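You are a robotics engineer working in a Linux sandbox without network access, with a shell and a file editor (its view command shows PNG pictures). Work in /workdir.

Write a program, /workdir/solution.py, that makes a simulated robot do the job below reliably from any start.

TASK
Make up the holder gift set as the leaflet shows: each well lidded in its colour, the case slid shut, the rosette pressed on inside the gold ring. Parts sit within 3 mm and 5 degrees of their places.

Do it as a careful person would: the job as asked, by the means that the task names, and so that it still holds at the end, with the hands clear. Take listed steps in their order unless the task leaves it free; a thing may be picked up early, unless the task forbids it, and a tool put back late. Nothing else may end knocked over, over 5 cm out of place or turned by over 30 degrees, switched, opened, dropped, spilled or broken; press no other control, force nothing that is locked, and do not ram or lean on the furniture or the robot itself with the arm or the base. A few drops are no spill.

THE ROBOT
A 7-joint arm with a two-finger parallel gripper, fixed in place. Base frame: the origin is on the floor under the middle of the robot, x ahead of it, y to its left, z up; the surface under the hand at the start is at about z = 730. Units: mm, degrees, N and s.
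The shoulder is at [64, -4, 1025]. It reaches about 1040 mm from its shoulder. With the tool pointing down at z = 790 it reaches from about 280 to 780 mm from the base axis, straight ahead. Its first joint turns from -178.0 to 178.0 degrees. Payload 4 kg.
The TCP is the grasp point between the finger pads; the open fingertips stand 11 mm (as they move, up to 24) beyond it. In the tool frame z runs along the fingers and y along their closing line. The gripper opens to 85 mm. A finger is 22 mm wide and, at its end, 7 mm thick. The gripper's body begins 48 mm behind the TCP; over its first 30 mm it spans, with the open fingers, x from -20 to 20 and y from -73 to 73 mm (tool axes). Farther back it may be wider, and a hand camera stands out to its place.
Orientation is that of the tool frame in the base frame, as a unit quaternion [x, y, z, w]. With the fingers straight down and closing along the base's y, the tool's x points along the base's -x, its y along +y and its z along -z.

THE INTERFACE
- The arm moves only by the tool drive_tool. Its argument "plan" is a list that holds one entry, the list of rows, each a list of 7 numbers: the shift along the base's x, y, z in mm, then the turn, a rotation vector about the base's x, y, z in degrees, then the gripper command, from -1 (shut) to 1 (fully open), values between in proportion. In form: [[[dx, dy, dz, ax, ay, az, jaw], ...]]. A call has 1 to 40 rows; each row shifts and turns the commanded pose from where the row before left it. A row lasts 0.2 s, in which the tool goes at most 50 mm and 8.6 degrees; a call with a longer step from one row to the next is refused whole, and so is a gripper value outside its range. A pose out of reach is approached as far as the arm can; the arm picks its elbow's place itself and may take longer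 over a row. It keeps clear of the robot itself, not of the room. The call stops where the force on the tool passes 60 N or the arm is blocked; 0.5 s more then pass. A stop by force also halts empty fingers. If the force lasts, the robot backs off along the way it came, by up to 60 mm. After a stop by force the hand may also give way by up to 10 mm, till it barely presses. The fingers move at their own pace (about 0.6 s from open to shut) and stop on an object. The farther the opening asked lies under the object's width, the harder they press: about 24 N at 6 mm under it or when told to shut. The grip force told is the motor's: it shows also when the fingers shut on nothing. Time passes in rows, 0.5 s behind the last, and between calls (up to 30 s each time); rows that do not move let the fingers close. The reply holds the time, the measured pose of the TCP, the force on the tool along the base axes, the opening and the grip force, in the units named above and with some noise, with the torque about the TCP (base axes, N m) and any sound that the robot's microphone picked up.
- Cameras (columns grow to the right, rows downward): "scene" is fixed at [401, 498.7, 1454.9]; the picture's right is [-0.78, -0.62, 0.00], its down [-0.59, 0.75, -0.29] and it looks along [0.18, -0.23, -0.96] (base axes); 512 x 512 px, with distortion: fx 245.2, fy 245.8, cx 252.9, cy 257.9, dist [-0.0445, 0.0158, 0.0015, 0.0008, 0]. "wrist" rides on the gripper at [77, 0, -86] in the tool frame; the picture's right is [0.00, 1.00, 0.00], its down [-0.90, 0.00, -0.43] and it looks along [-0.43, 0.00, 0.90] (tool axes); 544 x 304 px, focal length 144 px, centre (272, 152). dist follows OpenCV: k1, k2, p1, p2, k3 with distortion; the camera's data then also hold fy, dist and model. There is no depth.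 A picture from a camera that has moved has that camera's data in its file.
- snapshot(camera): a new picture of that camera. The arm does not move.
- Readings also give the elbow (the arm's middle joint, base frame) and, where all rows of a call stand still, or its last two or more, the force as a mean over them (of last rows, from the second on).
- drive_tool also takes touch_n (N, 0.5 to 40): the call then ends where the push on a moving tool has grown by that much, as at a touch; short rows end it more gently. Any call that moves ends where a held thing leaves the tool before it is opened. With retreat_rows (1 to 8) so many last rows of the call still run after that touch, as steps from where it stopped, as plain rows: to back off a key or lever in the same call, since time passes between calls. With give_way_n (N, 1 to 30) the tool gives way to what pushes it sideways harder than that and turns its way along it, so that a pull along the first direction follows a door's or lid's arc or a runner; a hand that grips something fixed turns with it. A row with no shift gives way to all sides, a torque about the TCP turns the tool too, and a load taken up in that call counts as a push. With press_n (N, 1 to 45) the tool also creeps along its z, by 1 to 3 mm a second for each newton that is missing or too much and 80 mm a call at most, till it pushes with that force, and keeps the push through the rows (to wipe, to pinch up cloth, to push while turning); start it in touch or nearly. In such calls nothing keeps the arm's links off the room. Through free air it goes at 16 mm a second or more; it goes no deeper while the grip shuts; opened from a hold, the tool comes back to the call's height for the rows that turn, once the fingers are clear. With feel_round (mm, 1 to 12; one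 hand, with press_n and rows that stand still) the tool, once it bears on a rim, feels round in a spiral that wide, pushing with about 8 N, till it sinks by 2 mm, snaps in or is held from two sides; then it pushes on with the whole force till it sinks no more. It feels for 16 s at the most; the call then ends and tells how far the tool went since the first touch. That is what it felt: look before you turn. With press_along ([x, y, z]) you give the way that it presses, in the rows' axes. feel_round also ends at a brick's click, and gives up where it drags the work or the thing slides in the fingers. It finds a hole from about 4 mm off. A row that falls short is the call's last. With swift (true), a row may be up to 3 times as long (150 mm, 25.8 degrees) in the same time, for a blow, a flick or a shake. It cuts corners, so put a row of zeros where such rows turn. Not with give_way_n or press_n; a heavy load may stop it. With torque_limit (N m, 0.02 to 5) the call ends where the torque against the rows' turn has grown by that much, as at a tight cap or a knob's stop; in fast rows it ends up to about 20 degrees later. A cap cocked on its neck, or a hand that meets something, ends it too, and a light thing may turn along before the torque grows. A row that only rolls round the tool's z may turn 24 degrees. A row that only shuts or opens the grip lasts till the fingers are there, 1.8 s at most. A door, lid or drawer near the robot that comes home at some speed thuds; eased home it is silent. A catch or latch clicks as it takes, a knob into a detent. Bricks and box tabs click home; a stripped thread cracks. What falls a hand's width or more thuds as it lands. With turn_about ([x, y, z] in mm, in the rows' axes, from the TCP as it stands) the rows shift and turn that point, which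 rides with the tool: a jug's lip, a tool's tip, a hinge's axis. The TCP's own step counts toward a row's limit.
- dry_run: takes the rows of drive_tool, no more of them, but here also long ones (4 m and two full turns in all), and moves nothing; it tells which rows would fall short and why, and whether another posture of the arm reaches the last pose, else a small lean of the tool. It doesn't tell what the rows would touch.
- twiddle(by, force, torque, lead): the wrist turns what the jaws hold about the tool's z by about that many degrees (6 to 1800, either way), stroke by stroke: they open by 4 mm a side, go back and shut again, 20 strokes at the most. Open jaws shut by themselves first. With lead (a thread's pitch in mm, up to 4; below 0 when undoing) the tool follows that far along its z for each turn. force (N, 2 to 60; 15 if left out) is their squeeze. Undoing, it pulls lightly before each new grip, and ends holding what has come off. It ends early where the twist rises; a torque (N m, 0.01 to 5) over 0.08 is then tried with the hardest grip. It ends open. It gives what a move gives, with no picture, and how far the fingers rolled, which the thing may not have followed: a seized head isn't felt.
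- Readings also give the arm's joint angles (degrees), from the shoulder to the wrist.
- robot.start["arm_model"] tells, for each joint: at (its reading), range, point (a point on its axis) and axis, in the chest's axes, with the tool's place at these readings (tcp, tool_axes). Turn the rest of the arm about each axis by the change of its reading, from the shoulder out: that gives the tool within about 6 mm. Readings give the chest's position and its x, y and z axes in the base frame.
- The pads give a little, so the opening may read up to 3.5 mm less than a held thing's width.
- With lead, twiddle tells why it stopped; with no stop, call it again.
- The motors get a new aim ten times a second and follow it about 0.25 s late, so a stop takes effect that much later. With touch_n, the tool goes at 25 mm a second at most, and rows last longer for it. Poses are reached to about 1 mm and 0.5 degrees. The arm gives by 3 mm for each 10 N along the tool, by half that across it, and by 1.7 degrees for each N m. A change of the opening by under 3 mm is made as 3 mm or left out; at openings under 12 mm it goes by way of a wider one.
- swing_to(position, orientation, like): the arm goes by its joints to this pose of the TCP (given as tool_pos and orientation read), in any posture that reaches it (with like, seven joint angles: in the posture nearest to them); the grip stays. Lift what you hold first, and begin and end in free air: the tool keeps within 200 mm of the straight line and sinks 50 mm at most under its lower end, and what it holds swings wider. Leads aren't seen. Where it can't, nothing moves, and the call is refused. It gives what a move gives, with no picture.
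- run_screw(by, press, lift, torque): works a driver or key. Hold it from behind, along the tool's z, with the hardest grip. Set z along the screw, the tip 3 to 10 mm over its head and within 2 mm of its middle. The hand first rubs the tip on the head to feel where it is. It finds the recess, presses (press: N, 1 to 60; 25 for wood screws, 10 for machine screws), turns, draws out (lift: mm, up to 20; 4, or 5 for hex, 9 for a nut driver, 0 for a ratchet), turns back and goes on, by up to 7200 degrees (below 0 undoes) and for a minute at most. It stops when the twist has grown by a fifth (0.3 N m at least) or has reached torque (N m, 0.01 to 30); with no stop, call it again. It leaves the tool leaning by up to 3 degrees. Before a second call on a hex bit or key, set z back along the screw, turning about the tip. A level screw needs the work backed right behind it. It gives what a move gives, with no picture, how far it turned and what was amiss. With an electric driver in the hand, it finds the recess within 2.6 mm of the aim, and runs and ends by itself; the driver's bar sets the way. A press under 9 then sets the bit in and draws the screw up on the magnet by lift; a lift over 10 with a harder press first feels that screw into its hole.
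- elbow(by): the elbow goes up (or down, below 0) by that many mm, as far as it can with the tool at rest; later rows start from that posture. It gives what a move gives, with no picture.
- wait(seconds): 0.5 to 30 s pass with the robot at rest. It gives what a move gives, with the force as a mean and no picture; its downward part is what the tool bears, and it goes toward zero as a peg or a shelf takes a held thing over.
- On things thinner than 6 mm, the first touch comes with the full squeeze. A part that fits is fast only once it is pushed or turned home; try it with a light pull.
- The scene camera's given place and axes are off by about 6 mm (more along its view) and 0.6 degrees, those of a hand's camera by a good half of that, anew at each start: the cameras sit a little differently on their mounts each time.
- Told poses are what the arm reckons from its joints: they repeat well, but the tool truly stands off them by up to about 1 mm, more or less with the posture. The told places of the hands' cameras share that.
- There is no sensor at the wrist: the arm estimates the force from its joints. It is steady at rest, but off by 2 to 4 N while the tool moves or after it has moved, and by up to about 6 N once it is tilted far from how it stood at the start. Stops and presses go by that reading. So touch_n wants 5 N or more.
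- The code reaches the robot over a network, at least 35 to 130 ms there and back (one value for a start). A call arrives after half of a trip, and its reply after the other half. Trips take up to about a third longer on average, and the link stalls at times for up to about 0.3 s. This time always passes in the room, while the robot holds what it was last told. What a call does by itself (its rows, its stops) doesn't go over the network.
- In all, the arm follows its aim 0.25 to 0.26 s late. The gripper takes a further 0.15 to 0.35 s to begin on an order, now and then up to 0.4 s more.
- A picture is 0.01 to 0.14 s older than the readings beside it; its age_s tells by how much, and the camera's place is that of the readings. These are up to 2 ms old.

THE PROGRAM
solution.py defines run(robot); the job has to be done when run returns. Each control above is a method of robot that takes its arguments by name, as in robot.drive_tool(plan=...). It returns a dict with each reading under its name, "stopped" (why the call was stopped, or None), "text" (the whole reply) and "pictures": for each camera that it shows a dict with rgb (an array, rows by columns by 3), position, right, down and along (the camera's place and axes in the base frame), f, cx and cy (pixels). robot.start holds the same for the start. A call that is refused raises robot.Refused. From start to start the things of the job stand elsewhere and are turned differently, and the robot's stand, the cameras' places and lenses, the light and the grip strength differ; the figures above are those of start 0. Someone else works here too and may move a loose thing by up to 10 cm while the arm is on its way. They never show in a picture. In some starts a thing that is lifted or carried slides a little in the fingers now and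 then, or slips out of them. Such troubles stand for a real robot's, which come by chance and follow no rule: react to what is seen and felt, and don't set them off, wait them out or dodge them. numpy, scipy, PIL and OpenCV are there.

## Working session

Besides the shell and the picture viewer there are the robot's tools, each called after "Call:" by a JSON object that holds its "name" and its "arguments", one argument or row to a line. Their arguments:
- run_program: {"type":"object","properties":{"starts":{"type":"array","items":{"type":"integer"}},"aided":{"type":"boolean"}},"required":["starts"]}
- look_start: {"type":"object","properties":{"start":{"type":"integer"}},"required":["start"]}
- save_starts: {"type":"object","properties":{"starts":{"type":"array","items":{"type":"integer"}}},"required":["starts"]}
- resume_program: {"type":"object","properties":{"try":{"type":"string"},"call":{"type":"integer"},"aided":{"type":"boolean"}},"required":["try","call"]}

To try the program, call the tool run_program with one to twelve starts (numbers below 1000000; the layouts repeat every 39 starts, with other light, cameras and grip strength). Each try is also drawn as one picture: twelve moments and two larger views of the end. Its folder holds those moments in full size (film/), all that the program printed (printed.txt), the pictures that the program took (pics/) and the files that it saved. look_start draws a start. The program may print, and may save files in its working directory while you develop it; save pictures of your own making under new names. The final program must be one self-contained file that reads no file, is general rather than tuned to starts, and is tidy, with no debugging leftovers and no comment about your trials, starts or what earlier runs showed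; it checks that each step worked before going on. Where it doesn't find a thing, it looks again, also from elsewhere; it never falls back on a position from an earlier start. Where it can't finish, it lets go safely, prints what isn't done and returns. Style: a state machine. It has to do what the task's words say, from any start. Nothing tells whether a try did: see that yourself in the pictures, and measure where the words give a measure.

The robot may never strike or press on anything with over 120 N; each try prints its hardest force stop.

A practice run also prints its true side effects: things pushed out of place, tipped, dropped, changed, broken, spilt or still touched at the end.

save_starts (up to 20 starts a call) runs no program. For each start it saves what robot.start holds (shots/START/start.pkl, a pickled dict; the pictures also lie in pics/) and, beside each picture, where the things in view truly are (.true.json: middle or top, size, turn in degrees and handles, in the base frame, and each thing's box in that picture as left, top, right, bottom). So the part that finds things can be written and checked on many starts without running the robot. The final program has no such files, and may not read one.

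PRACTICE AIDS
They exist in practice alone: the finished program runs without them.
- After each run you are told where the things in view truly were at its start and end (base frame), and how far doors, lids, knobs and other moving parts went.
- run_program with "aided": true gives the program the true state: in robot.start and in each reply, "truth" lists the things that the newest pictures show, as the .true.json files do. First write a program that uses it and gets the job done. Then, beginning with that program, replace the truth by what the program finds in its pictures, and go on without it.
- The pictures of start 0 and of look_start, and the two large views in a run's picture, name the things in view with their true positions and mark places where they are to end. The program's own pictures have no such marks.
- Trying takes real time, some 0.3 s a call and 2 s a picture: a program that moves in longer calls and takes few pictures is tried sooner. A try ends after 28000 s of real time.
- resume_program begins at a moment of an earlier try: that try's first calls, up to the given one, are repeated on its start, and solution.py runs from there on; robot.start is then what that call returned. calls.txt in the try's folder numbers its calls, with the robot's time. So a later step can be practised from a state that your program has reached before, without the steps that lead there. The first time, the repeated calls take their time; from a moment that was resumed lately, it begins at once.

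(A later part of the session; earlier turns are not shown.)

View /workdir/ends.png

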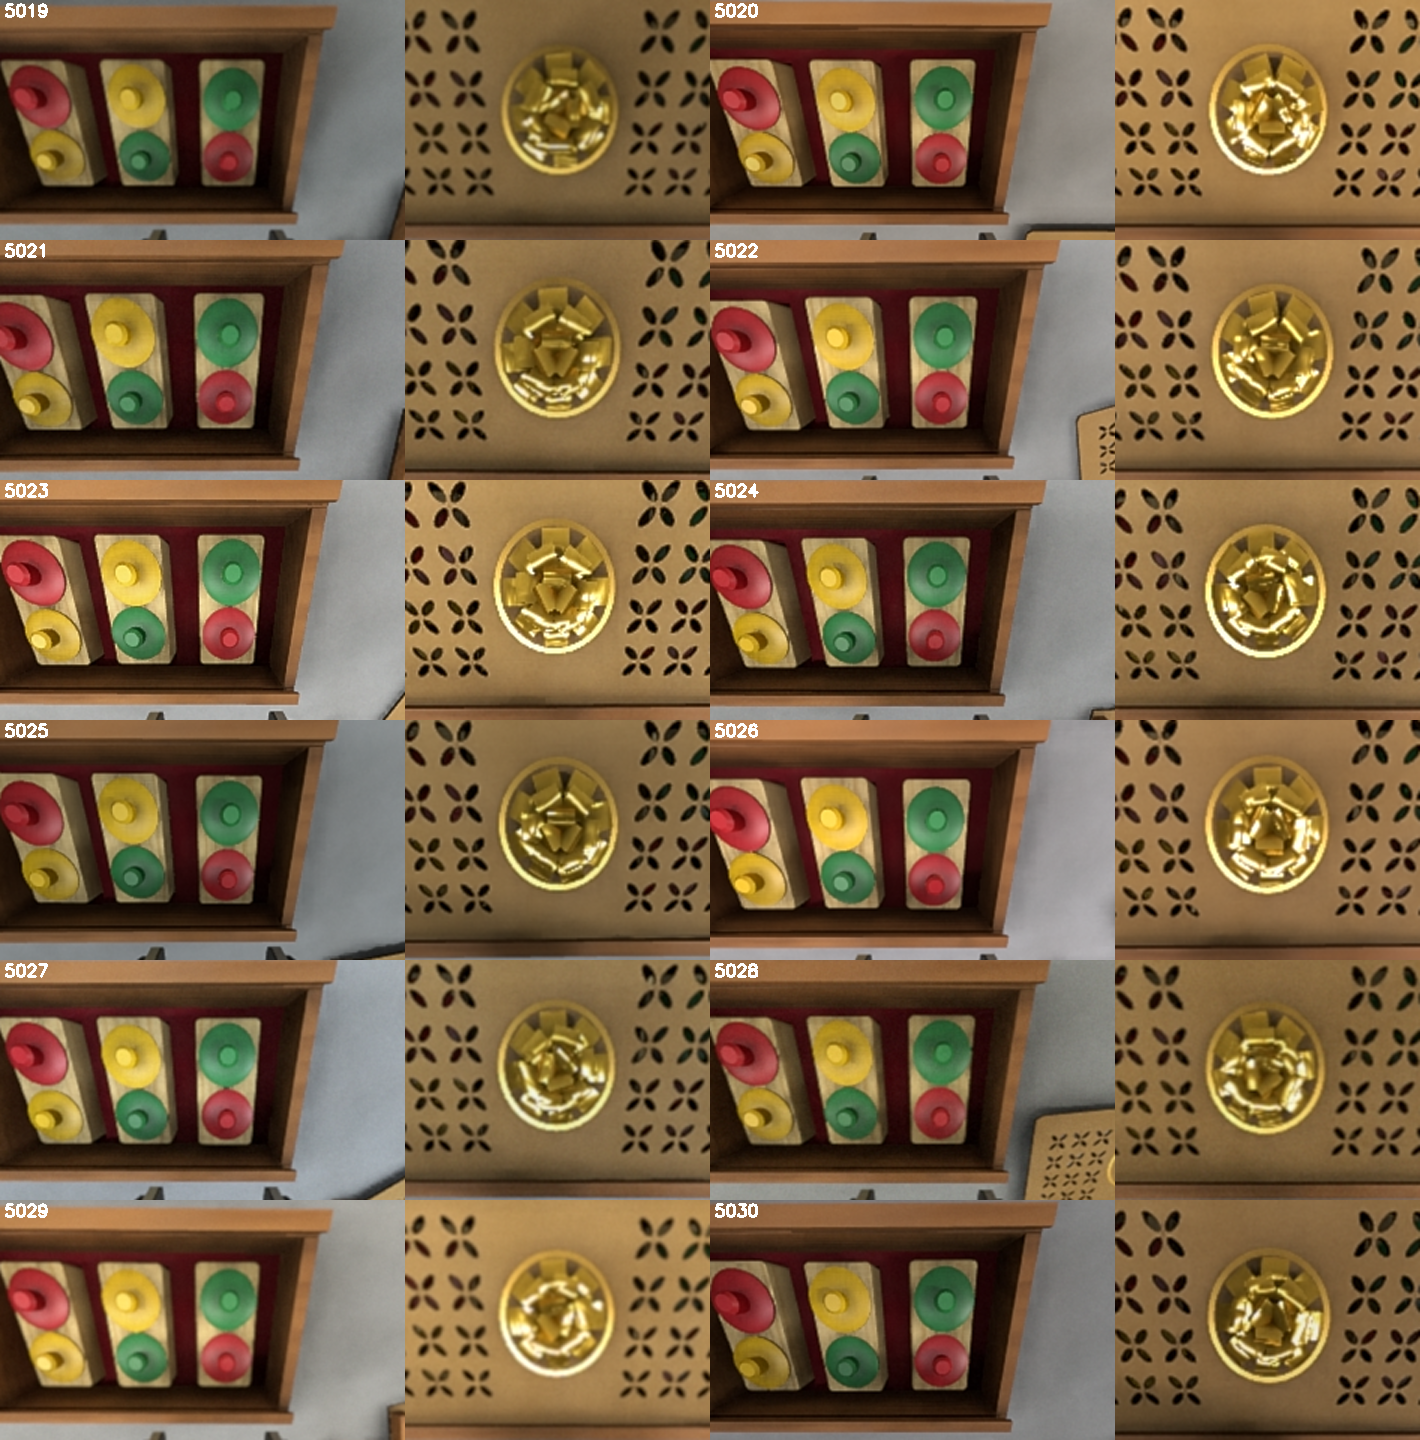

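Call:
{"name": "run_program", "arguments": {
  "starts": [6006,6007,6008,6009,6010,6011,6012,6013,6014,6015,6016,6017]
}}

```text
start 6006: the program ran to its end; ended at 509 s after 292 calls; force stops 0; side effects: none; picture: runs/097_start6006/film.png
truly, at the start (base frame, mm): waxed holder block middle [269.0, 385.0, 746.0], turned 146.0 degrees; waxed holder block middle [337.0, 441.0, 746.0], turned -63.0 degrees; waxed holder block middle [385.0, 333.0, 746.0], turned 45.0 degrees; knobbed lid middle [370.0, 225.0, 743.0], turned -47.0 degrees; knobbed lid middle [425.0, 268.0, 743.0], turned -69.0 degrees; knobbed lid middle [493.0, 178.0, 743.0], turned -51.0 degrees; knobbed lid middle [346.0, 550.0, 743.0], turned 76.0 degrees; knobbed lid middle [490.0, 302.0, 743.0], turned 153.0 degrees; knobbed lid middle [532.0, 249.0, 743.0], turned -58.0 degrees; sliding fretwork lid middle [681.0, 110.0, 747.0], turned -176.0 degrees; stick-on rosette middle [212.0, 541.0, 740.0], turned 119.0 degrees; wooden collar middle [136.0, 590.0, 754.0], turned -49.0 degrees; narrow ribbon reel middle [95.0, 631.0, 763.0], turned 130.0 degrees; narrow ribbon reel middle [54.0, 672.0, 763.0], turned 130.0 degrees; narrow ribbon reel middle [13.0, 713.0, 763.0], turned 130.0 degrees; stop peg middle [-57.0, 747.0, 758.0], turned -45.0 degrees
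truly, at the end (base frame, mm): waxed holder block middle [611.0, 342.0, 752.0], turned -135.0 degrees; waxed holder block middle [561.0, 392.0, 752.0], turned -135.0 degrees; waxed holder block middle [511.0, 441.0, 752.0], turned 45.0 degrees; knobbed lid middle [596.0, 327.0, 775.0], turned -47.0 degrees; knobbed lid middle [497.0, 426.0, 775.0], turned -54.0 degrees; knobbed lid middle [626.0, 357.0, 775.0], turned 153.0 degrees; knobbed lid middle [527.0, 455.0, 775.0], turned -42.0 degrees; sliding fretwork lid middle [563.0, 389.0, 802.0], turned -45.0 degrees; stick-on rosette middle [562.0, 391.0, 806.0], turned -46.0 degrees; presentation case middle [560.0, 392.0, 766.0], turned -45.0 degrees; leaflet middle [832.0, 474.0, 863.0], turned -30.0 degrees

start 6007: the program ran to its end; ended at 515 s after 296 calls; force stops 0; side effects: none; picture: runs/097_start6007/film.png
truly, at the start (base frame, mm): waxed holder block middle [335.0, 411.0, 746.0], turned 48.0 degrees; waxed holder block middle [423.0, 553.0, 746.0], turned -149.0 degrees; waxed holder block middle [365.0, 302.0, 746.0], turned -152.0 degrees; knobbed lid middle [404.0, 210.0, 743.0], turned -68.0 degrees; knobbed lid middle [642.0, 130.0, 743.0], turned -174.0 degrees; knobbed lid middle [528.0, 185.0, 743.0], turned -56.0 degrees; knobbed lid middle [433.0, 450.0, 743.0], turned 154.0 degrees; knobbed lid middle [705.0, 194.0, 743.0], turned 51.0 degrees; knobbed lid middle [520.0, 49.0, 743.0], turned 55.0 degrees; sliding fretwork lid middle [713.0, 10.0, 748.0], turned -136.0 degrees; stick-on rosette middle [164.0, 426.0, 740.0], turned -107.0 degrees; presentation case middle [561.0, 320.0, 766.0], turned -45.0 degrees
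truly, at the end (base frame, mm): waxed holder block middle [512.0, 371.0, 752.0], turned 45.0 degrees; waxed holder block middle [611.0, 272.0, 752.0], turned -135.0 degrees; knobbed lid middle [527.0, 387.0, 775.0], turned -54.0 degrees; knobbed lid middle [497.0, 356.0, 775.0], turned 154.0 degrees; knobbed lid middle [627.0, 287.0, 775.0], turned 65.0 degrees; knobbed lid middle [596.0, 257.0, 775.0], turned 84.0 degrees; sliding fretwork lid middle [564.0, 319.0, 802.0], turned -45.0 degrees; stick-on rosette middle [560.0, 322.0, 806.0], turned 83.0 degrees; presentation case middle [561.0, 322.0, 766.0], turned -45.0 degrees; leaflet middle [803.0, 411.0, 863.0], turned -49.0 degrees

start 6008: the program ran to its end; ended at 513 s after 283 calls; force stops 0; side effects: none; picture: runs/097_start6008/film.png
truly, at the start (base frame, mm): waxed holder block middle [265.0, 394.0, 746.0], turned -45.0 degrees; waxed holder block middle [180.0, 595.0, 746.0], turned -6.0 degrees; waxed holder block middle [271.0, 222.0, 746.0], turned -126.0 degrees; knobbed lid middle [348.0, 170.0, 743.0], turned 3.0 degrees; knobbed lid middle [366.0, 442.0, 743.0], turned -146.0 degrees; knobbed lid middle [438.0, 75.0, 743.0], turned 38.0 degrees; knobbed lid middle [426.0, 232.0, 743.0], turned -122.0 degrees; knobbed lid middle [480.0, 135.0, 743.0], turned 103.0 degrees; knobbed lid middle [583.0, 159.0, 743.0], turned 14.0 degrees; sliding fretwork lid middle [685.0, -18.0, 748.0], turned 93.0 degrees; stick-on rosette middle [324.0, 579.0, 740.0], turned 131.0 degrees; presentation case middle [490.0, 320.0, 766.0], turned -45.0 degrees; wooden collar middle [65.0, 519.0, 754.0], turned -49.0 degrees; narrow ribbon reel middle [24.0, 560.0, 763.0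], turned 130.0 degrees
truly, at the end (base frame, mm): waxed holder block middle [540.0, 273.0, 752.0], turned 45.0 degrees; waxed holder block middle [441.0, 371.0, 752.0], turned -135.0 degrees; knobbed lid middle [456.0, 386.0, 775.0], turned 18.0 degrees; knobbed lid middle [426.0, 356.0, 775.0], turned 153.0 degrees; knobbed lid middle [555.0, 288.0, 775.0], turned 118.0 degrees; knobbed lid middle [524.0, 257.0, 775.0], turned 29.0 degrees; sliding fretwork lid middle [493.0, 319.0, 802.0], turned -45.0 degrees; stick-on rosette middle [490.0, 323.0, 806.0], turned -43.0 degrees; presentation case middle [490.0, 321.0, 766.0], turned -45.0 degrees; leaflet middle [724.0, 398.0, 863.0], turned -41.0 degrees

start 6009: the program ran to its end; ended at 545 s after 294 calls; force stops 0; side effects: none; picture: runs/097_start6009/film.png
truly, at the start (base frame, mm): waxed holder block middle [228.0, 536.0, 746.0], turned -173.0 degrees; waxed holder block middle [399.0, 515.0, 746.0], turned 164.0 degrees; waxed holder block middle [352.0, 394.0, 746.0], turned 103.0 degrees; knobbed lid middle [707.0, 263.0, 743.0], turned 78.0 degrees; knobbed lid middle [513.0, 204.0, 743.0], turned -136.0 degrees; knobbed lid middle [552.0, 143.0, 743.0], turned 123.0 degrees; knobbed lid middle [572.0, 657.0, 743.0], turned -143.0 degrees; knobbed lid middle [515.0, 317.0, 743.0], turned -71.0 degrees; knobbed lid middle [442.0, 286.0, 743.0], turned -61.0 degrees; sliding fretwork lid middle [783.0, 109.0, 749.0], turned 82.0 degrees; stick-on rosette middle [380.0, 652.0, 740.0], turned -43.0 degrees; wooden collar middle [171.0, 625.0, 754.0], turned -49.0 degrees; narrow ribbon reel middle [130.0, 666.0, 763.0], turned 130.0 degrees
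truly, at the end (base frame, mm): waxed holder block middle [547.0, 477.0, 752.0], turned -135.0 degrees; waxed holder block middle [644.0, 378.0, 752.0], turned 45.0 degrees; knobbed lid middle [630.0, 363.0, 775.0], turned 94.0 degrees; knobbed lid middle [659.0, 394.0, 775.0], turned 138.0 degrees; knobbed lid middle [533.0, 462.0, 775.0], turned -143.0 degrees; knobbed lid middle [563.0, 492.0, 775.0], turned -46.0 degrees; sliding fretwork lid middle [599.0, 424.0, 802.0], turned -45.0 degrees; stick-on rosette middle [595.0, 428.0, 806.0], turned -46.0 degrees; presentation case middle [595.0, 427.0, 766.0], turned -45.0 degrees; leaflet middle [859.0, 506.0, 863.0], turned -40.0 degrees

start 6010: the program ran to its end; ended at 524 s after 290 calls; force stops 0; side effects: none; picture: runs/097_start6010/film.png
truly, at the start (base frame, mm): waxed holder block middle [181.0, 561.0, 746.0], turned 13.0 degrees; waxed holder block middle [200.0, 300.0, 746.0], turned 72.0 degrees; waxed holder block middle [274.0, 250.0, 746.0], turned 37.0 degrees; knobbed lid middle [595.0, 152.0, 743.0], turned 99.0 degrees; knobbed lid middle [448.0, 13.0, 743.0], turned 126.0 degrees; knobbed lid middle [393.0, 146.0, 743.0], turned -32.0 degrees; knobbed lid middle [377.0, 243.0, 743.0], turned -17.0 degrees; knobbed lid middle [272.0, 414.0, 743.0], turned -55.0 degrees; knobbed lid middle [484.0, 124.0, 743.0], turned -56.0 degrees; sliding fretwork lid middle [626.0, -68.0, 753.0], turned 137.0 degrees; stick-on rosette middle [361.0, 513.0, 740.0], turned 78.0 degrees; presentation case middle [490.0, 320.0, 766.0], turned -45.0 degrees
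truly, at the end (base frame, mm): waxed holder block middle [539.0, 272.0, 752.0], turned 45.0 degrees; waxed holder block middle [440.0, 371.0, 752.0], turned 45.0 degrees; knobbed lid middle [456.0, 385.0, 775.0], turned 129.0 degrees; knobbed lid middle [426.0, 355.0, 775.0], turned -2.0 degrees; knobbed lid middle [556.0, 287.0, 775.0], turned -82.0 degrees; knobbed lid middle [524.0, 256.0, 775.0], turned -41.0 degrees; sliding fretwork lid middle [492.0, 318.0, 802.0], turned -45.0 degrees; stick-on rosette middle [490.0, 322.0, 806.0], turned -91.0 degrees; presentation case middle [489.0, 321.0, 766.0], turned -45.0 degrees; leaflet middle [723.0, 492.0, 863.0], turned -48.0 degrees

start 6011: the program ran to its end; ended at 532 s after 298 calls; force stops 0; side effects: none; picture: runs/097_start6011/film.png
truly, at the start (base frame, mm): waxed holder block middle [308.0, 493.0, 746.0], turned 106.0 degrees; waxed holder block middle [270.0, 355.0, 746.0], turned 15.0 degrees; waxed holder block middle [404.0, 417.0, 746.0], turned 19.0 degrees; knobbed lid middle [142.0, 349.0, 743.0], turned 27.0 degrees; knobbed lid middle [488.0, 171.0, 743.0], turned -126.0 degrees; knobbed lid middle [475.0, 47.0, 743.0], turned -69.0 degrees; knobbed lid middle [410.0, 115.0, 743.0], turned 153.0 degrees; knobbed lid middle [612.0, 107.0, 743.0], turned -153.0 degrees; knobbed lid middle [532.0, 92.0, 743.0], turned -61.0 degrees; sliding fretwork lid middle [721.0, -60.0, 750.0], turned -159.0 degrees; stick-on rosette middle [320.0, 280.0, 740.0], turned -68.0 degrees; presentation case middle [525.0, 285.0, 766.0], turned -45.0 degrees
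truly, at the end (base frame, mm): waxed holder block middle [475.0, 334.0, 752.0], turned 45.0 degrees; waxed holder block middle [574.0, 235.0, 752.0], turned 45.0 degrees; knobbed lid middle [490.0, 349.0, 775.0], turned -3.0 degrees; knobbed lid middle [461.0, 318.0, 775.0], turned -111.0 degrees; knobbed lid middle [588.0, 250.0, 775.0], turned -138.0 degrees; knobbed lid middle [559.0, 220.0, 775.0], turned -46.0 degrees; sliding fretwork lid middle [527.0, 282.0, 802.0], turned -45.0 degrees; stick-on rosette middle [524.0, 286.0, 806.0], turned 112.0 degrees; presentation case middle [525.0, 286.0, 766.0], turned -45.0 degrees; leaflet middle [749.0, 458.0, 863.0], turned -53.0 degrees

start 6012: the program ran to its end; ended at 580 s after 338 calls; force stops 0; side effects: none; picture: runs/097_start6012/film.png
truly, at the start (base frame, mm): waxed holder block middle [438.0, 533.0, 746.0], turned -131.0 degrees; waxed holder block middle [362.0, 454.0, 746.0], turned 135.0 degrees; waxed holder block middle [421.0, 388.0, 746.0], turned 46.0 degrees; knobbed lid middle [384.0, 305.0, 743.0], turned -138.0 degrees; knobbed lid middle [444.0, 279.0, 743.0], turned -43.0 degrees; knobbed lid middle [488.0, 229.0, 743.0], turned -49.0 degrees; knobbed lid middle [498.0, 355.0, 743.0], turned -54.0 degrees; knobbed lid middle [563.0, 304.0, 743.0], turned -51.0 degrees; knobbed lid middle [589.0, 232.0, 743.0], turned -40.0 degrees; sliding fretwork lid middle [730.0, 108.0, 752.0], turned -13.0 degrees; stick-on rosette middle [296.0, 374.0, 740.0], turned -124.0 degrees; presentation case middle [596.0, 426.0, 766.0], turned -45.0 degrees
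truly, at the end (base frame, mm): waxed holder block middle [644.0, 377.0, 752.0], turned -135.0 degrees; waxed holder block middle [596.0, 427.0, 752.0], turned 45.0 degrees; waxed holder block middle [546.0, 476.0, 752.0], turned 45.0 degrees; knobbed lid middle [562.0, 490.0, 775.0], turned -139.0 degrees; knobbed lid middle [531.0, 460.0, 775.0], turned -29.0 degrees; knobbed lid middle [660.0, 392.0, 775.0], turned -49.0 degrees; knobbed lid middle [629.0, 363.0, 775.0], turned -40.0 degrees; sliding fretwork lid middle [598.0, 424.0, 802.0], turned -45.0 degrees; stick-on rosette middle [595.0, 427.0, 806.0], turned -98.0 degrees; presentation case middle [595.0, 427.0, 766.0], turned -45.0 degrees; leaflet middle [705.0, 609.0, 863.0], turned -44.0 degrees

start 6013: the program ran to its end; ended at 522 s after 297 calls; force stops 0; side effects: none; picture: runs/097_start6013/film.png
truly, at the start (base frame, mm): waxed holder block middle [277.0, 317.0, 746.0], turned -106.0 degrees; waxed holder block middle [430.0, 147.0, 746.0], turned -137.0 degrees; waxed holder block middle [411.0, 253.0, 746.0], turned 45.0 degrees; knobbed lid middle [347.0, 527.0, 743.0], turned -18.0 degrees; knobbed lid middle [589.0, 93.0, 743.0], turned 70.0 degrees; knobbed lid middle [528.0, 195.0, 743.0], turned 7.0 degrees; knobbed lid middle [757.0, 110.0, 743.0], turned -71.0 degrees; knobbed lid middle [388.0, 407.0, 743.0], turned 131.0 degrees; knobbed lid middle [482.0, 82.0, 743.0], turned -114.0 degrees; sliding fretwork lid middle [744.0, -60.0, 752.0], turned -51.0 degrees; stick-on rosette middle [538.0, 561.0, 740.0], turned 142.0 degrees; presentation case middle [596.0, 285.0, 766.0], turned -45.0 degrees
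truly, at the end (base frame, mm): waxed holder block middle [645.0, 236.0, 752.0], turned -135.0 degrees; waxed holder block middle [547.0, 335.0, 752.0], turned 45.0 degrees; knobbed lid middle [563.0, 351.0, 775.0], turned -49.0 degrees; knobbed lid middle [531.0, 321.0, 775.0], turned -56.0 degrees; knobbed lid middle [660.0, 252.0, 775.0], turned 114.0 degrees; knobbed lid middle [629.0, 221.0, 775.0], turned -100.0 degrees; sliding fretwork lid middle [599.0, 283.0, 802.0], turned -45.0 degrees; stick-on rosette middle [596.0, 287.0, 806.0], turned -49.0 degrees; presentation case middle [596.0, 286.0, 766.0], turned -45.0 degrees; leaflet middle [790.0, 414.0, 863.0], turned -59.0 degrees

start 6014: the program ran to its end; ended at 516 s after 288 calls; force stops 0; side effects: none; picture: runs/097_start6014/film.png
truly, at the start (base frame, mm): waxed holder block middle [282.0, 416.0, 746.0], turned 167.0 degrees; waxed holder block middle [354.0, 358.0, 746.0], turned 45.0 degrees; waxed holder block middle [456.0, 556.0, 746.0], turned 54.0 degrees; knobbed lid middle [459.0, 221.0, 743.0], turned -15.0 degrees; knobbed lid middle [421.0, 318.0, 743.0], turned 80.0 degrees; knobbed lid middle [367.0, 267.0, 743.0], turned 150.0 degrees; knobbed lid middle [533.0, 272.0, 743.0], turned -129.0 degrees; knobbed lid middle [538.0, 112.0, 743.0], turned 42.0 degrees; knobbed lid middle [585.0, 157.0, 743.0], turned 71.0 degrees; sliding fretwork lid middle [705.0, 64.0, 743.0], turned 38.0 degrees; stick-on rosette middle [393.0, 484.0, 740.0], turned 42.0 degrees
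truly, at the end (base frame, mm): waxed holder block middle [596.0, 357.0, 752.0], turned -135.0 degrees; waxed holder block middle [645.0, 307.0, 752.0], turned 45.0 degrees; waxed holder block middle [547.0, 406.0, 752.0], turned 45.0 degrees; knobbed lid middle [563.0, 420.0, 775.0], turned -1.0 degrees; knobbed lid middle [531.0, 390.0, 775.0], turned 80.0 degrees; knobbed lid middle [660.0, 323.0, 775.0], turned 57.0 degrees; knobbed lid middle [631.0, 292.0, 775.0], turned 86.0 degrees; sliding fretwork lid middle [599.0, 354.0, 802.0], turned -45.0 degrees; stick-on rosette middle [596.0, 358.0, 806.0], turned -137.0 degrees; presentation case middle [595.0, 356.0, 766.0], turned -45.0 degrees; leaflet middle [780.0, 486.0, 863.0], turned -46.0 degrees

start 6015: the program ran to its end; ended at 550 s after 303 calls; force stops 0; side effects: none; picture: runs/097_start6015/film.png
truly, at the start (base frame, mm): waxed holder block middle [305.0, 423.0, 746.0], turned -146.0 degrees; waxed holder block middle [454.0, 553.0, 746.0], turned -135.0 degrees; waxed holder block middle [331.0, 341.0, 746.0], turned 50.0 degrees; knobbed lid middle [429.0, 295.0, 743.0], turned 180.0 degrees; knobbed lid middle [474.0, 166.0, 743.0], turned 9.0 degrees; knobbed lid middle [589.0, 189.0, 743.0], turned 62.0 degrees; knobbed lid middle [189.0, 489.0, 743.0], turned -98.0 degrees; knobbed lid middle [514.0, 245.0, 743.0], turned 140.0 degrees; knobbed lid middle [745.0, 264.0, 743.0], turned -69.0 degrees; sliding fretwork lid middle [775.0, 66.0, 748.0], turned -153.0 degrees; stick-on rosette middle [335.0, 577.0, 740.0], turned 135.0 degrees
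truly, at the end (base frame, mm): waxed holder block middle [510.0, 440.0, 752.0], turned -135.0 degrees; waxed holder block middle [610.0, 342.0, 752.0], turned -135.0 degrees; knobbed lid middle [525.0, 455.0, 775.0], turned -180.0 degrees; knobbed lid middle [494.0, 424.0, 775.0], turned 38.0 degrees; knobbed lid middle [625.0, 357.0, 775.0], turned 140.0 degrees; knobbed lid middle [595.0, 327.0, 775.0], turned -54.0 degrees; sliding fretwork lid middle [563.0, 388.0, 802.0], turned -45.0 degrees; stick-on rosette middle [560.0, 391.0, 806.0], turned -46.0 degrees; presentation case middle [559.0, 391.0, 766.0], turned -45.0 degrees; leaflet middle [802.0, 520.0, 863.0], turned -55.0 degrees

start 6016: the program ran to its end; ended at 138 s after 68 calls; force stops 0; side effects: none; picture: runs/097_start6016/film.png
truly, at the start (base frame, mm): waxed holder block middle [189.0, 427.0, 746.0], turned -16.0 degrees; waxed holder block middle [337.0, 531.0, 746.0], turned -118.0 degrees; waxed holder block middle [443.0, 260.0, 746.0], turned 122.0 degrees; knobbed lid middle [325.0, 274.0, 743.0], turned 149.0 degrees; knobbed lid middle [820.0, 153.0, 743.0], turned 64.0 degrees; knobbed lid middle [697.0, 145.0, 743.0], turned -131.0 degrees; knobbed lid middle [463.0, 525.0, 743.0], turned -172.0 degrees; knobbed lid middle [489.0, 149.0, 743.0], turned -46.0 degrees; knobbed lid middle [576.0, 133.0, 743.0], turned -165.0 degrees; sliding fretwork lid middle [645.0, -42.0, 752.0], turned 129.0 degrees; stick-on rosette middle [348.0, 368.0, 740.0], turned -146.0 degrees; presentation case middle [561.0, 320.0, 766.0], turned -45.0 degrees; wooden collar middle [136.0, 519.0, 754.0], turned -49.0 degrees
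truly, at the end (base frame, mm): waxed holder block middle [561.0, 320.0, 752.0], turned 45.0 degrees; waxed holder block middle [512.0, 369.0, 752.0], turned -135.0 degrees; waxed holder block middle [459.0, 285.0, 746.0], turned 141.0 degrees; knobbed lid middle [325.0, 274.0, 743.0], turned 149.0 degrees; knobbed lid middle [820.0, 153.0, 743.0], turned 64.0 degrees; knobbed lid middle [697.0, 145.0, 743.0], turned -131.0 degrees; knobbed lid middle [463.0, 525.0, 743.0], turned -172.0 degrees; knobbed lid middle [489.0, 149.0, 743.0], turned -46.0 degrees; knobbed lid middle [576.0, 133.0, 743.0], turned -165.0 degrees; sliding fretwork lid middle [645.0, -42.0, 752.0], turned 129.0 degrees; stick-on rosette middle [348.0, 368.0, 740.0], turned -146.0 degrees; presentation case middle [561.0, 320.0, 766.0], turned -45.0 degrees; leaflet middle [713.0, 479.0, 863.0], turned -46.0 degrees; wooden collar middle [136.0, 519.0, 754.0], turned -49.0 degrees
Stopped: the block lies where the fingers can't get at it
Not done: block in pocket 3
Not done: red lid on the far well of block 1
Not done: yellow lid on the far well of block 2
Not done: green lid on the far well of block 3
Not done: yellow lid on the near well of block 1
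Not done: green lid on the near well of block 2
Not done: red lid on the near well of block 3
Not done: case slid shut
Not done: rosette pressed on

start 6017: the program ran to its end; ended at 1146 s after 456 calls; force stops 0; side effects: none; picture: runs/097_start6017/film.png
truly, at the start (base frame, mm): waxed holder block middle [287.0, 379.0, 746.0], turned 173.0 degrees; waxed holder block middle [482.0, 472.0, 746.0], turned 141.0 degrees; waxed holder block middle [426.0, 184.0, 746.0], turned 48.0 degrees; knobbed lid middle [354.0, 288.0, 743.0], turned 61.0 degrees; knobbed lid middle [615.0, 55.0, 743.0], turned -82.0 degrees; knobbed lid middle [568.0, 0.0, 743.0], turned -146.0 degrees; knobbed lid middle [546.0, 186.0, 743.0], turned -43.0 degrees; knobbed lid middle [511.0, 105.0, 743.0], turned -30.0 degrees; knobbed lid middle [479.0, 369.0, 743.0], turned 69.0 degrees; sliding fretwork lid middle [807.0, -57.0, 747.0], turned -12.0 degrees; stick-on rosette middle [418.0, 429.0, 740.0], turned 100.0 degrees; wooden collar middle [206.0, 448.0, 754.0], turned -49.0 degrees; narrow ribbon reel middle [165.0, 489.0, 763.0], turned 130.0 degrees; narrow ribbon reel middle [124.0, 530.0, 763.0], turned 130.0 degrees; narrow ribbon reel middle [83.0, 571.0, 763.0], turned 130.0 degrees; stop peg middle [14.0, 605.0, 758.0], turned -45.0 degrees
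truly, at the end (base frame, mm): waxed holder block middle [632.0, 250.0, 752.0], turned -135.0 degrees; waxed holder block middle [682.0, 200.0, 752.0], turned -135.0 degrees; waxed holder block middle [583.0, 299.0, 752.0], turned 45.0 degrees; knobbed lid middle [598.0, 314.0, 775.0], turned 46.0 degrees; knobbed lid middle [646.0, 266.0, 775.0], turned -52.0 degrees; knobbed lid middle [616.0, 235.0, 775.0], turned -116.0 degrees; knobbed lid middle [568.0, 284.0, 775.0], turned -43.0 degrees; knobbed lid middle [698.0, 216.0, 775.0], turned -30.0 degrees; knobbed lid middle [666.0, 185.0, 775.0], turned 55.0 degrees; sliding fretwork lid middle [781.0, -63.0, 749.0], turned -30.0 degrees; stick-on rosette middle [418.0, 429.0, 740.0], turned 100.0 degrees; wooden collar middle [206.0, 448.0, 754.0], turned -49.0 degrees; narrow ribbon reel middle [165.0, 489.0, 763.0], turned 130.0 degrees; narrow ribbon reel middle [124.0, 530.0, 763.0], turned 130.0 degrees; presentation case middle [632.0, 250.0, 766.0], turned -45.0 degrees; narrow ribbon reel middle [83.0, 571.0, 763.0], turned 130.0 degrees
Stopped: no success with: case slid shut
Not done: case slid shut
Not done: rosette pressed on
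```

```bash
cd /workdir && ls runs/097_start6016 runs/097_start6016/pics | head -60; wc -l runs/097_start6016/calls.txt; cmp solution.py final_v2.py && echo same
```

```text
runs/097_start6016:
calls.txt
film
film.png
pics
printed.txt
solution.py

runs/097_start6016/pics:
000_scene.json
000_scene.png
000_wrist.json
000_wrist.png
004_wrist.json
004_wrist.png
006_wrist.json
006_wrist.png
009_wrist.json
009_wrist.png
012_wrist.json
012_wrist.png
014_wrist.json
014_wrist.png
017_wrist.json
017_wrist.png
019_wrist.json
019_wrist.png
022_wrist.json
022_wrist.png
025_wrist.json
025_wrist.png
031_wrist.json
031_wrist.png
034_wrist.json
034_wrist.png
043_wrist.json
043_wrist.png
045_wrist.json
045_wrist.png
048_wrist.json
048_wrist.png
054_wrist.json
054_wrist.png
057_wrist.json
057_wrist.png
066_wrist.json
066_wrist.png
068_wrist.json
068_wrist.png
071_wrist.json
071_wrist.png
077_wrist.json
077_wrist.png
083_wrist.json
083_wrist.png
086_wrist.json
086_wrist.png
68 runs/097_start6016/calls.txt
same
```

View /workdir/runs/097_start6016/film.png

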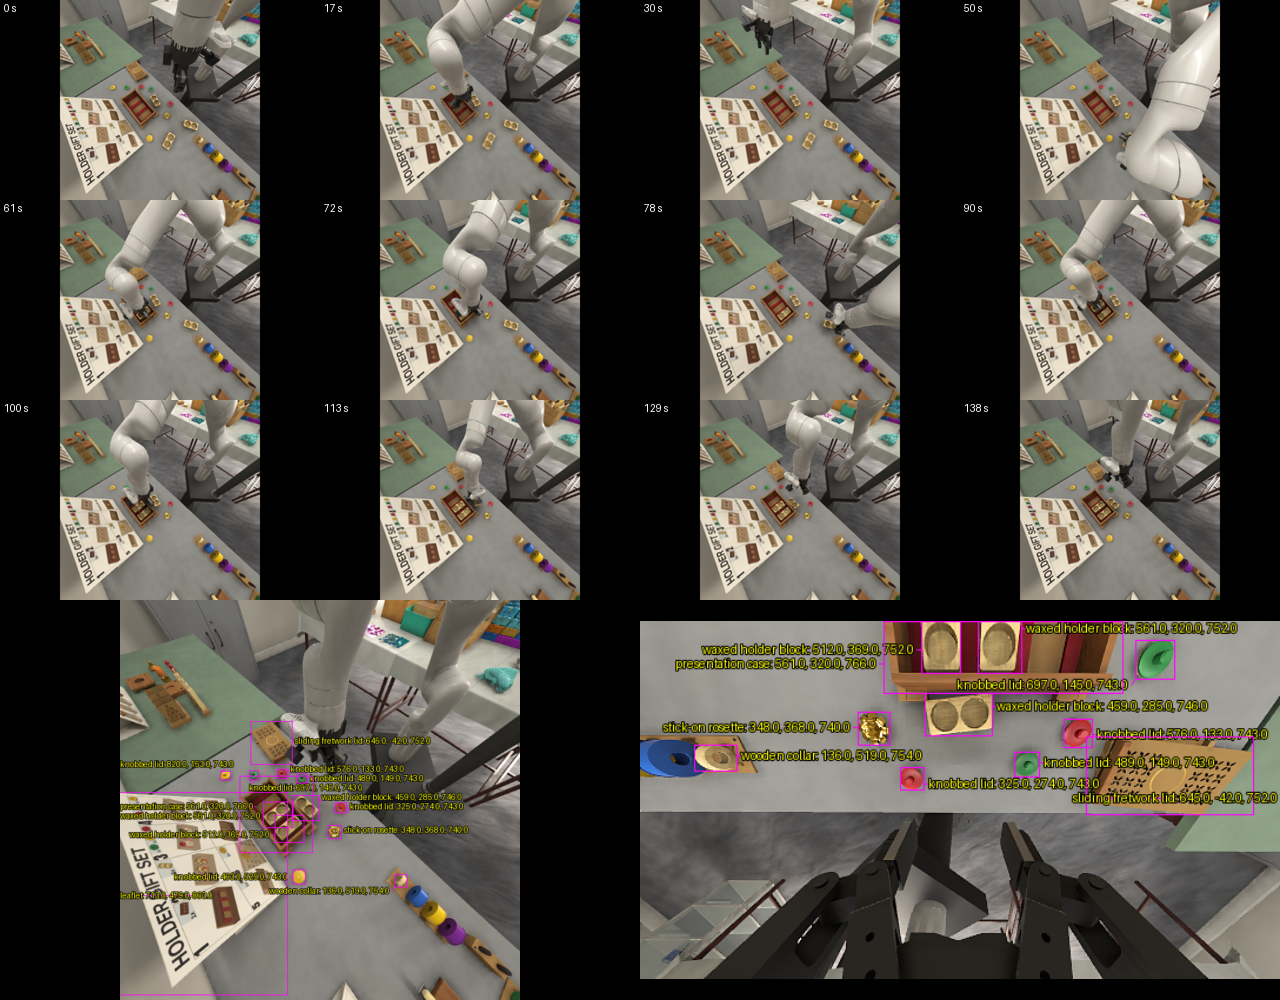

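```bash
cd /workdir && tail -22 runs/097_start6016/calls.txt | tr '\n' ';'; echo; python3 - <<'E'
import cv2,numpy as np
d='runs/097_start6016/pics/'
ims=[cv2.imread(d+f'{n:03d}_wrist.png') for n in (22,66,68,71,77,83,86,45)]
cv2.imwrite('m.png',np.vstack([np.hstack(ims[i:i+2]) for i in range(0,8,2)]))
E
sed -n '/    def sight_target/,/    def carry/p' src/h_job.py
```

```text
47 95.4 s drive_tool;48 97.0 s drive_tool;49 98.8 s drive_tool;50 100.5 s drive_tool;51 100.6 s snapshot;52 102.7 s drive_tool;53 102.8 s snapshot;54 106.9 s drive_tool;55 107.0 s snapshot;56 108.4 s drive_tool;57 110.8 s drive_tool;58 112.8 s drive_tool;59 114.7 s drive_tool;60 114.8 s snapshot;61 116.2 s drive_tool;62 118.4 s drive_tool;63 120.2 s drive_tool;64 123.5 s drive_tool;65 123.6 s snapshot;66 129.1 s drive_tool;67 129.2 s snapshot;68 137.8 s drive_tool;
    def sight_target(self, view):
        """Find the target and its neighbours again.  Gives how far the target has moved."""
        kind, old = self.step.kind, self.target
        found = [thing for thing in self.bench.update(view, old.pose.p, 130, self.wanted() - {COVER} | {kind}) if thing.kind is kind]
        if not found:
            self.bench.forget(old)
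            self.mishaps.append(old.pose.p)
            return np.inf
        seen = self.target = min(found, key=lambda thing: gap(thing.pose.p, old.pose.p))
        if kind is BLOCK and abs(wrap(seen.pose.yaw - old.pose.yaw)) > 90:
            seen.pose = seen.turned(180).pose
        note("  seen", kind.name, seen.score, self.bench.frame.inverse()(seen.pose.p), *truth(seen))  # DEV
        turned = 0 if kind is ROSETTE else abs(wrap(seen.pose.yaw - old.pose.yaw))
        return max(gap(seen.pose.p, old.pose.p), 1.5 * turned)

    def approach(self):
        kind = self.step.kind
        cost, self.hold = self.plan(self.target)
        if self.hold is None:
            return self.haul
        self.arm.set_jaws(self.handle.gape)
        self.travel(within_reach(self.target.pose @ self.hold @ Pose(Z * -70)))
        note(self.step.name, "cost", cost, "tip", 180 - self.hold.tilt, "lean", float(np.degrees(np.arcsin(self.hold.R[2, 1]))), "roll", roll_of(self.arm.pose))  # DEV
        moved = self.sight_target(self.look())
        if moved == np.inf and kind in SKINS:
            return self.examine
        if moved > 10 or access(self.target.pose @ self.hold, kind, self.solids(self.target)) == np.inf:
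            return self.choose
        return self.grasp

    def haul(self):
        """Push a part that is out of reach or hemmed in to a better spot."""
        self.arm.set_jaws(60)
        if self.sight_target(self.look_at(self.target.pose.p, 230)) > 10:
            return self.choose
        hands = plan_haul(self.target, self.bench, self.solids(self.target), self.blocked)
        if hands is None:
            raise GiveUp(f"the {self.step.kind.name} lies where the fingers can't get at it")
        if not self.shove(*hands):
            self.blocked.append((hands[1].p - hands[0].p) / gap(hands[1].p, hands[0].p))
        self.bench.forget(self.target)
        return self.survey

    def take(self, clear):
        """Go in to the hold, feeling the way over the last `clear` mm, and shut the jaws.  Draws back if they miss."""
        arm, handle = self.arm, self.handle
        hand = self.target.pose @ self.hold
        self.go(within_reach(hand @ Pose(Z * -clear)), step=20)
        arm.move(hand, step=5, touch_n=9)
        miss = np.linalg.norm(arm.pose.p - hand.p)
        note("  down", arm.pose.p - hand.p, arm.force)  # DEV
        if miss < 5:
            self.hold = self.target.pose.inverse() @ arm.pose
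            arm.grip(0)
            note("  grip", arm.opening, arm.squeeze, arm.force)  # DEV
            if -3.5 < arm.opening - handle.width < 7:
                self.bench.forget(self.target)
                self.laden = True
                return True
            arm.grip(handle.gape)
        self.go(within_reach(hand @ Pose(Z * -70)), step=15)
        return False

    def grasp(self):
        if self.take(32):
            return self.carry
        self.sight_target(self.look())
        return self.choose

    def carry(self):
```

View /workdir/m.png

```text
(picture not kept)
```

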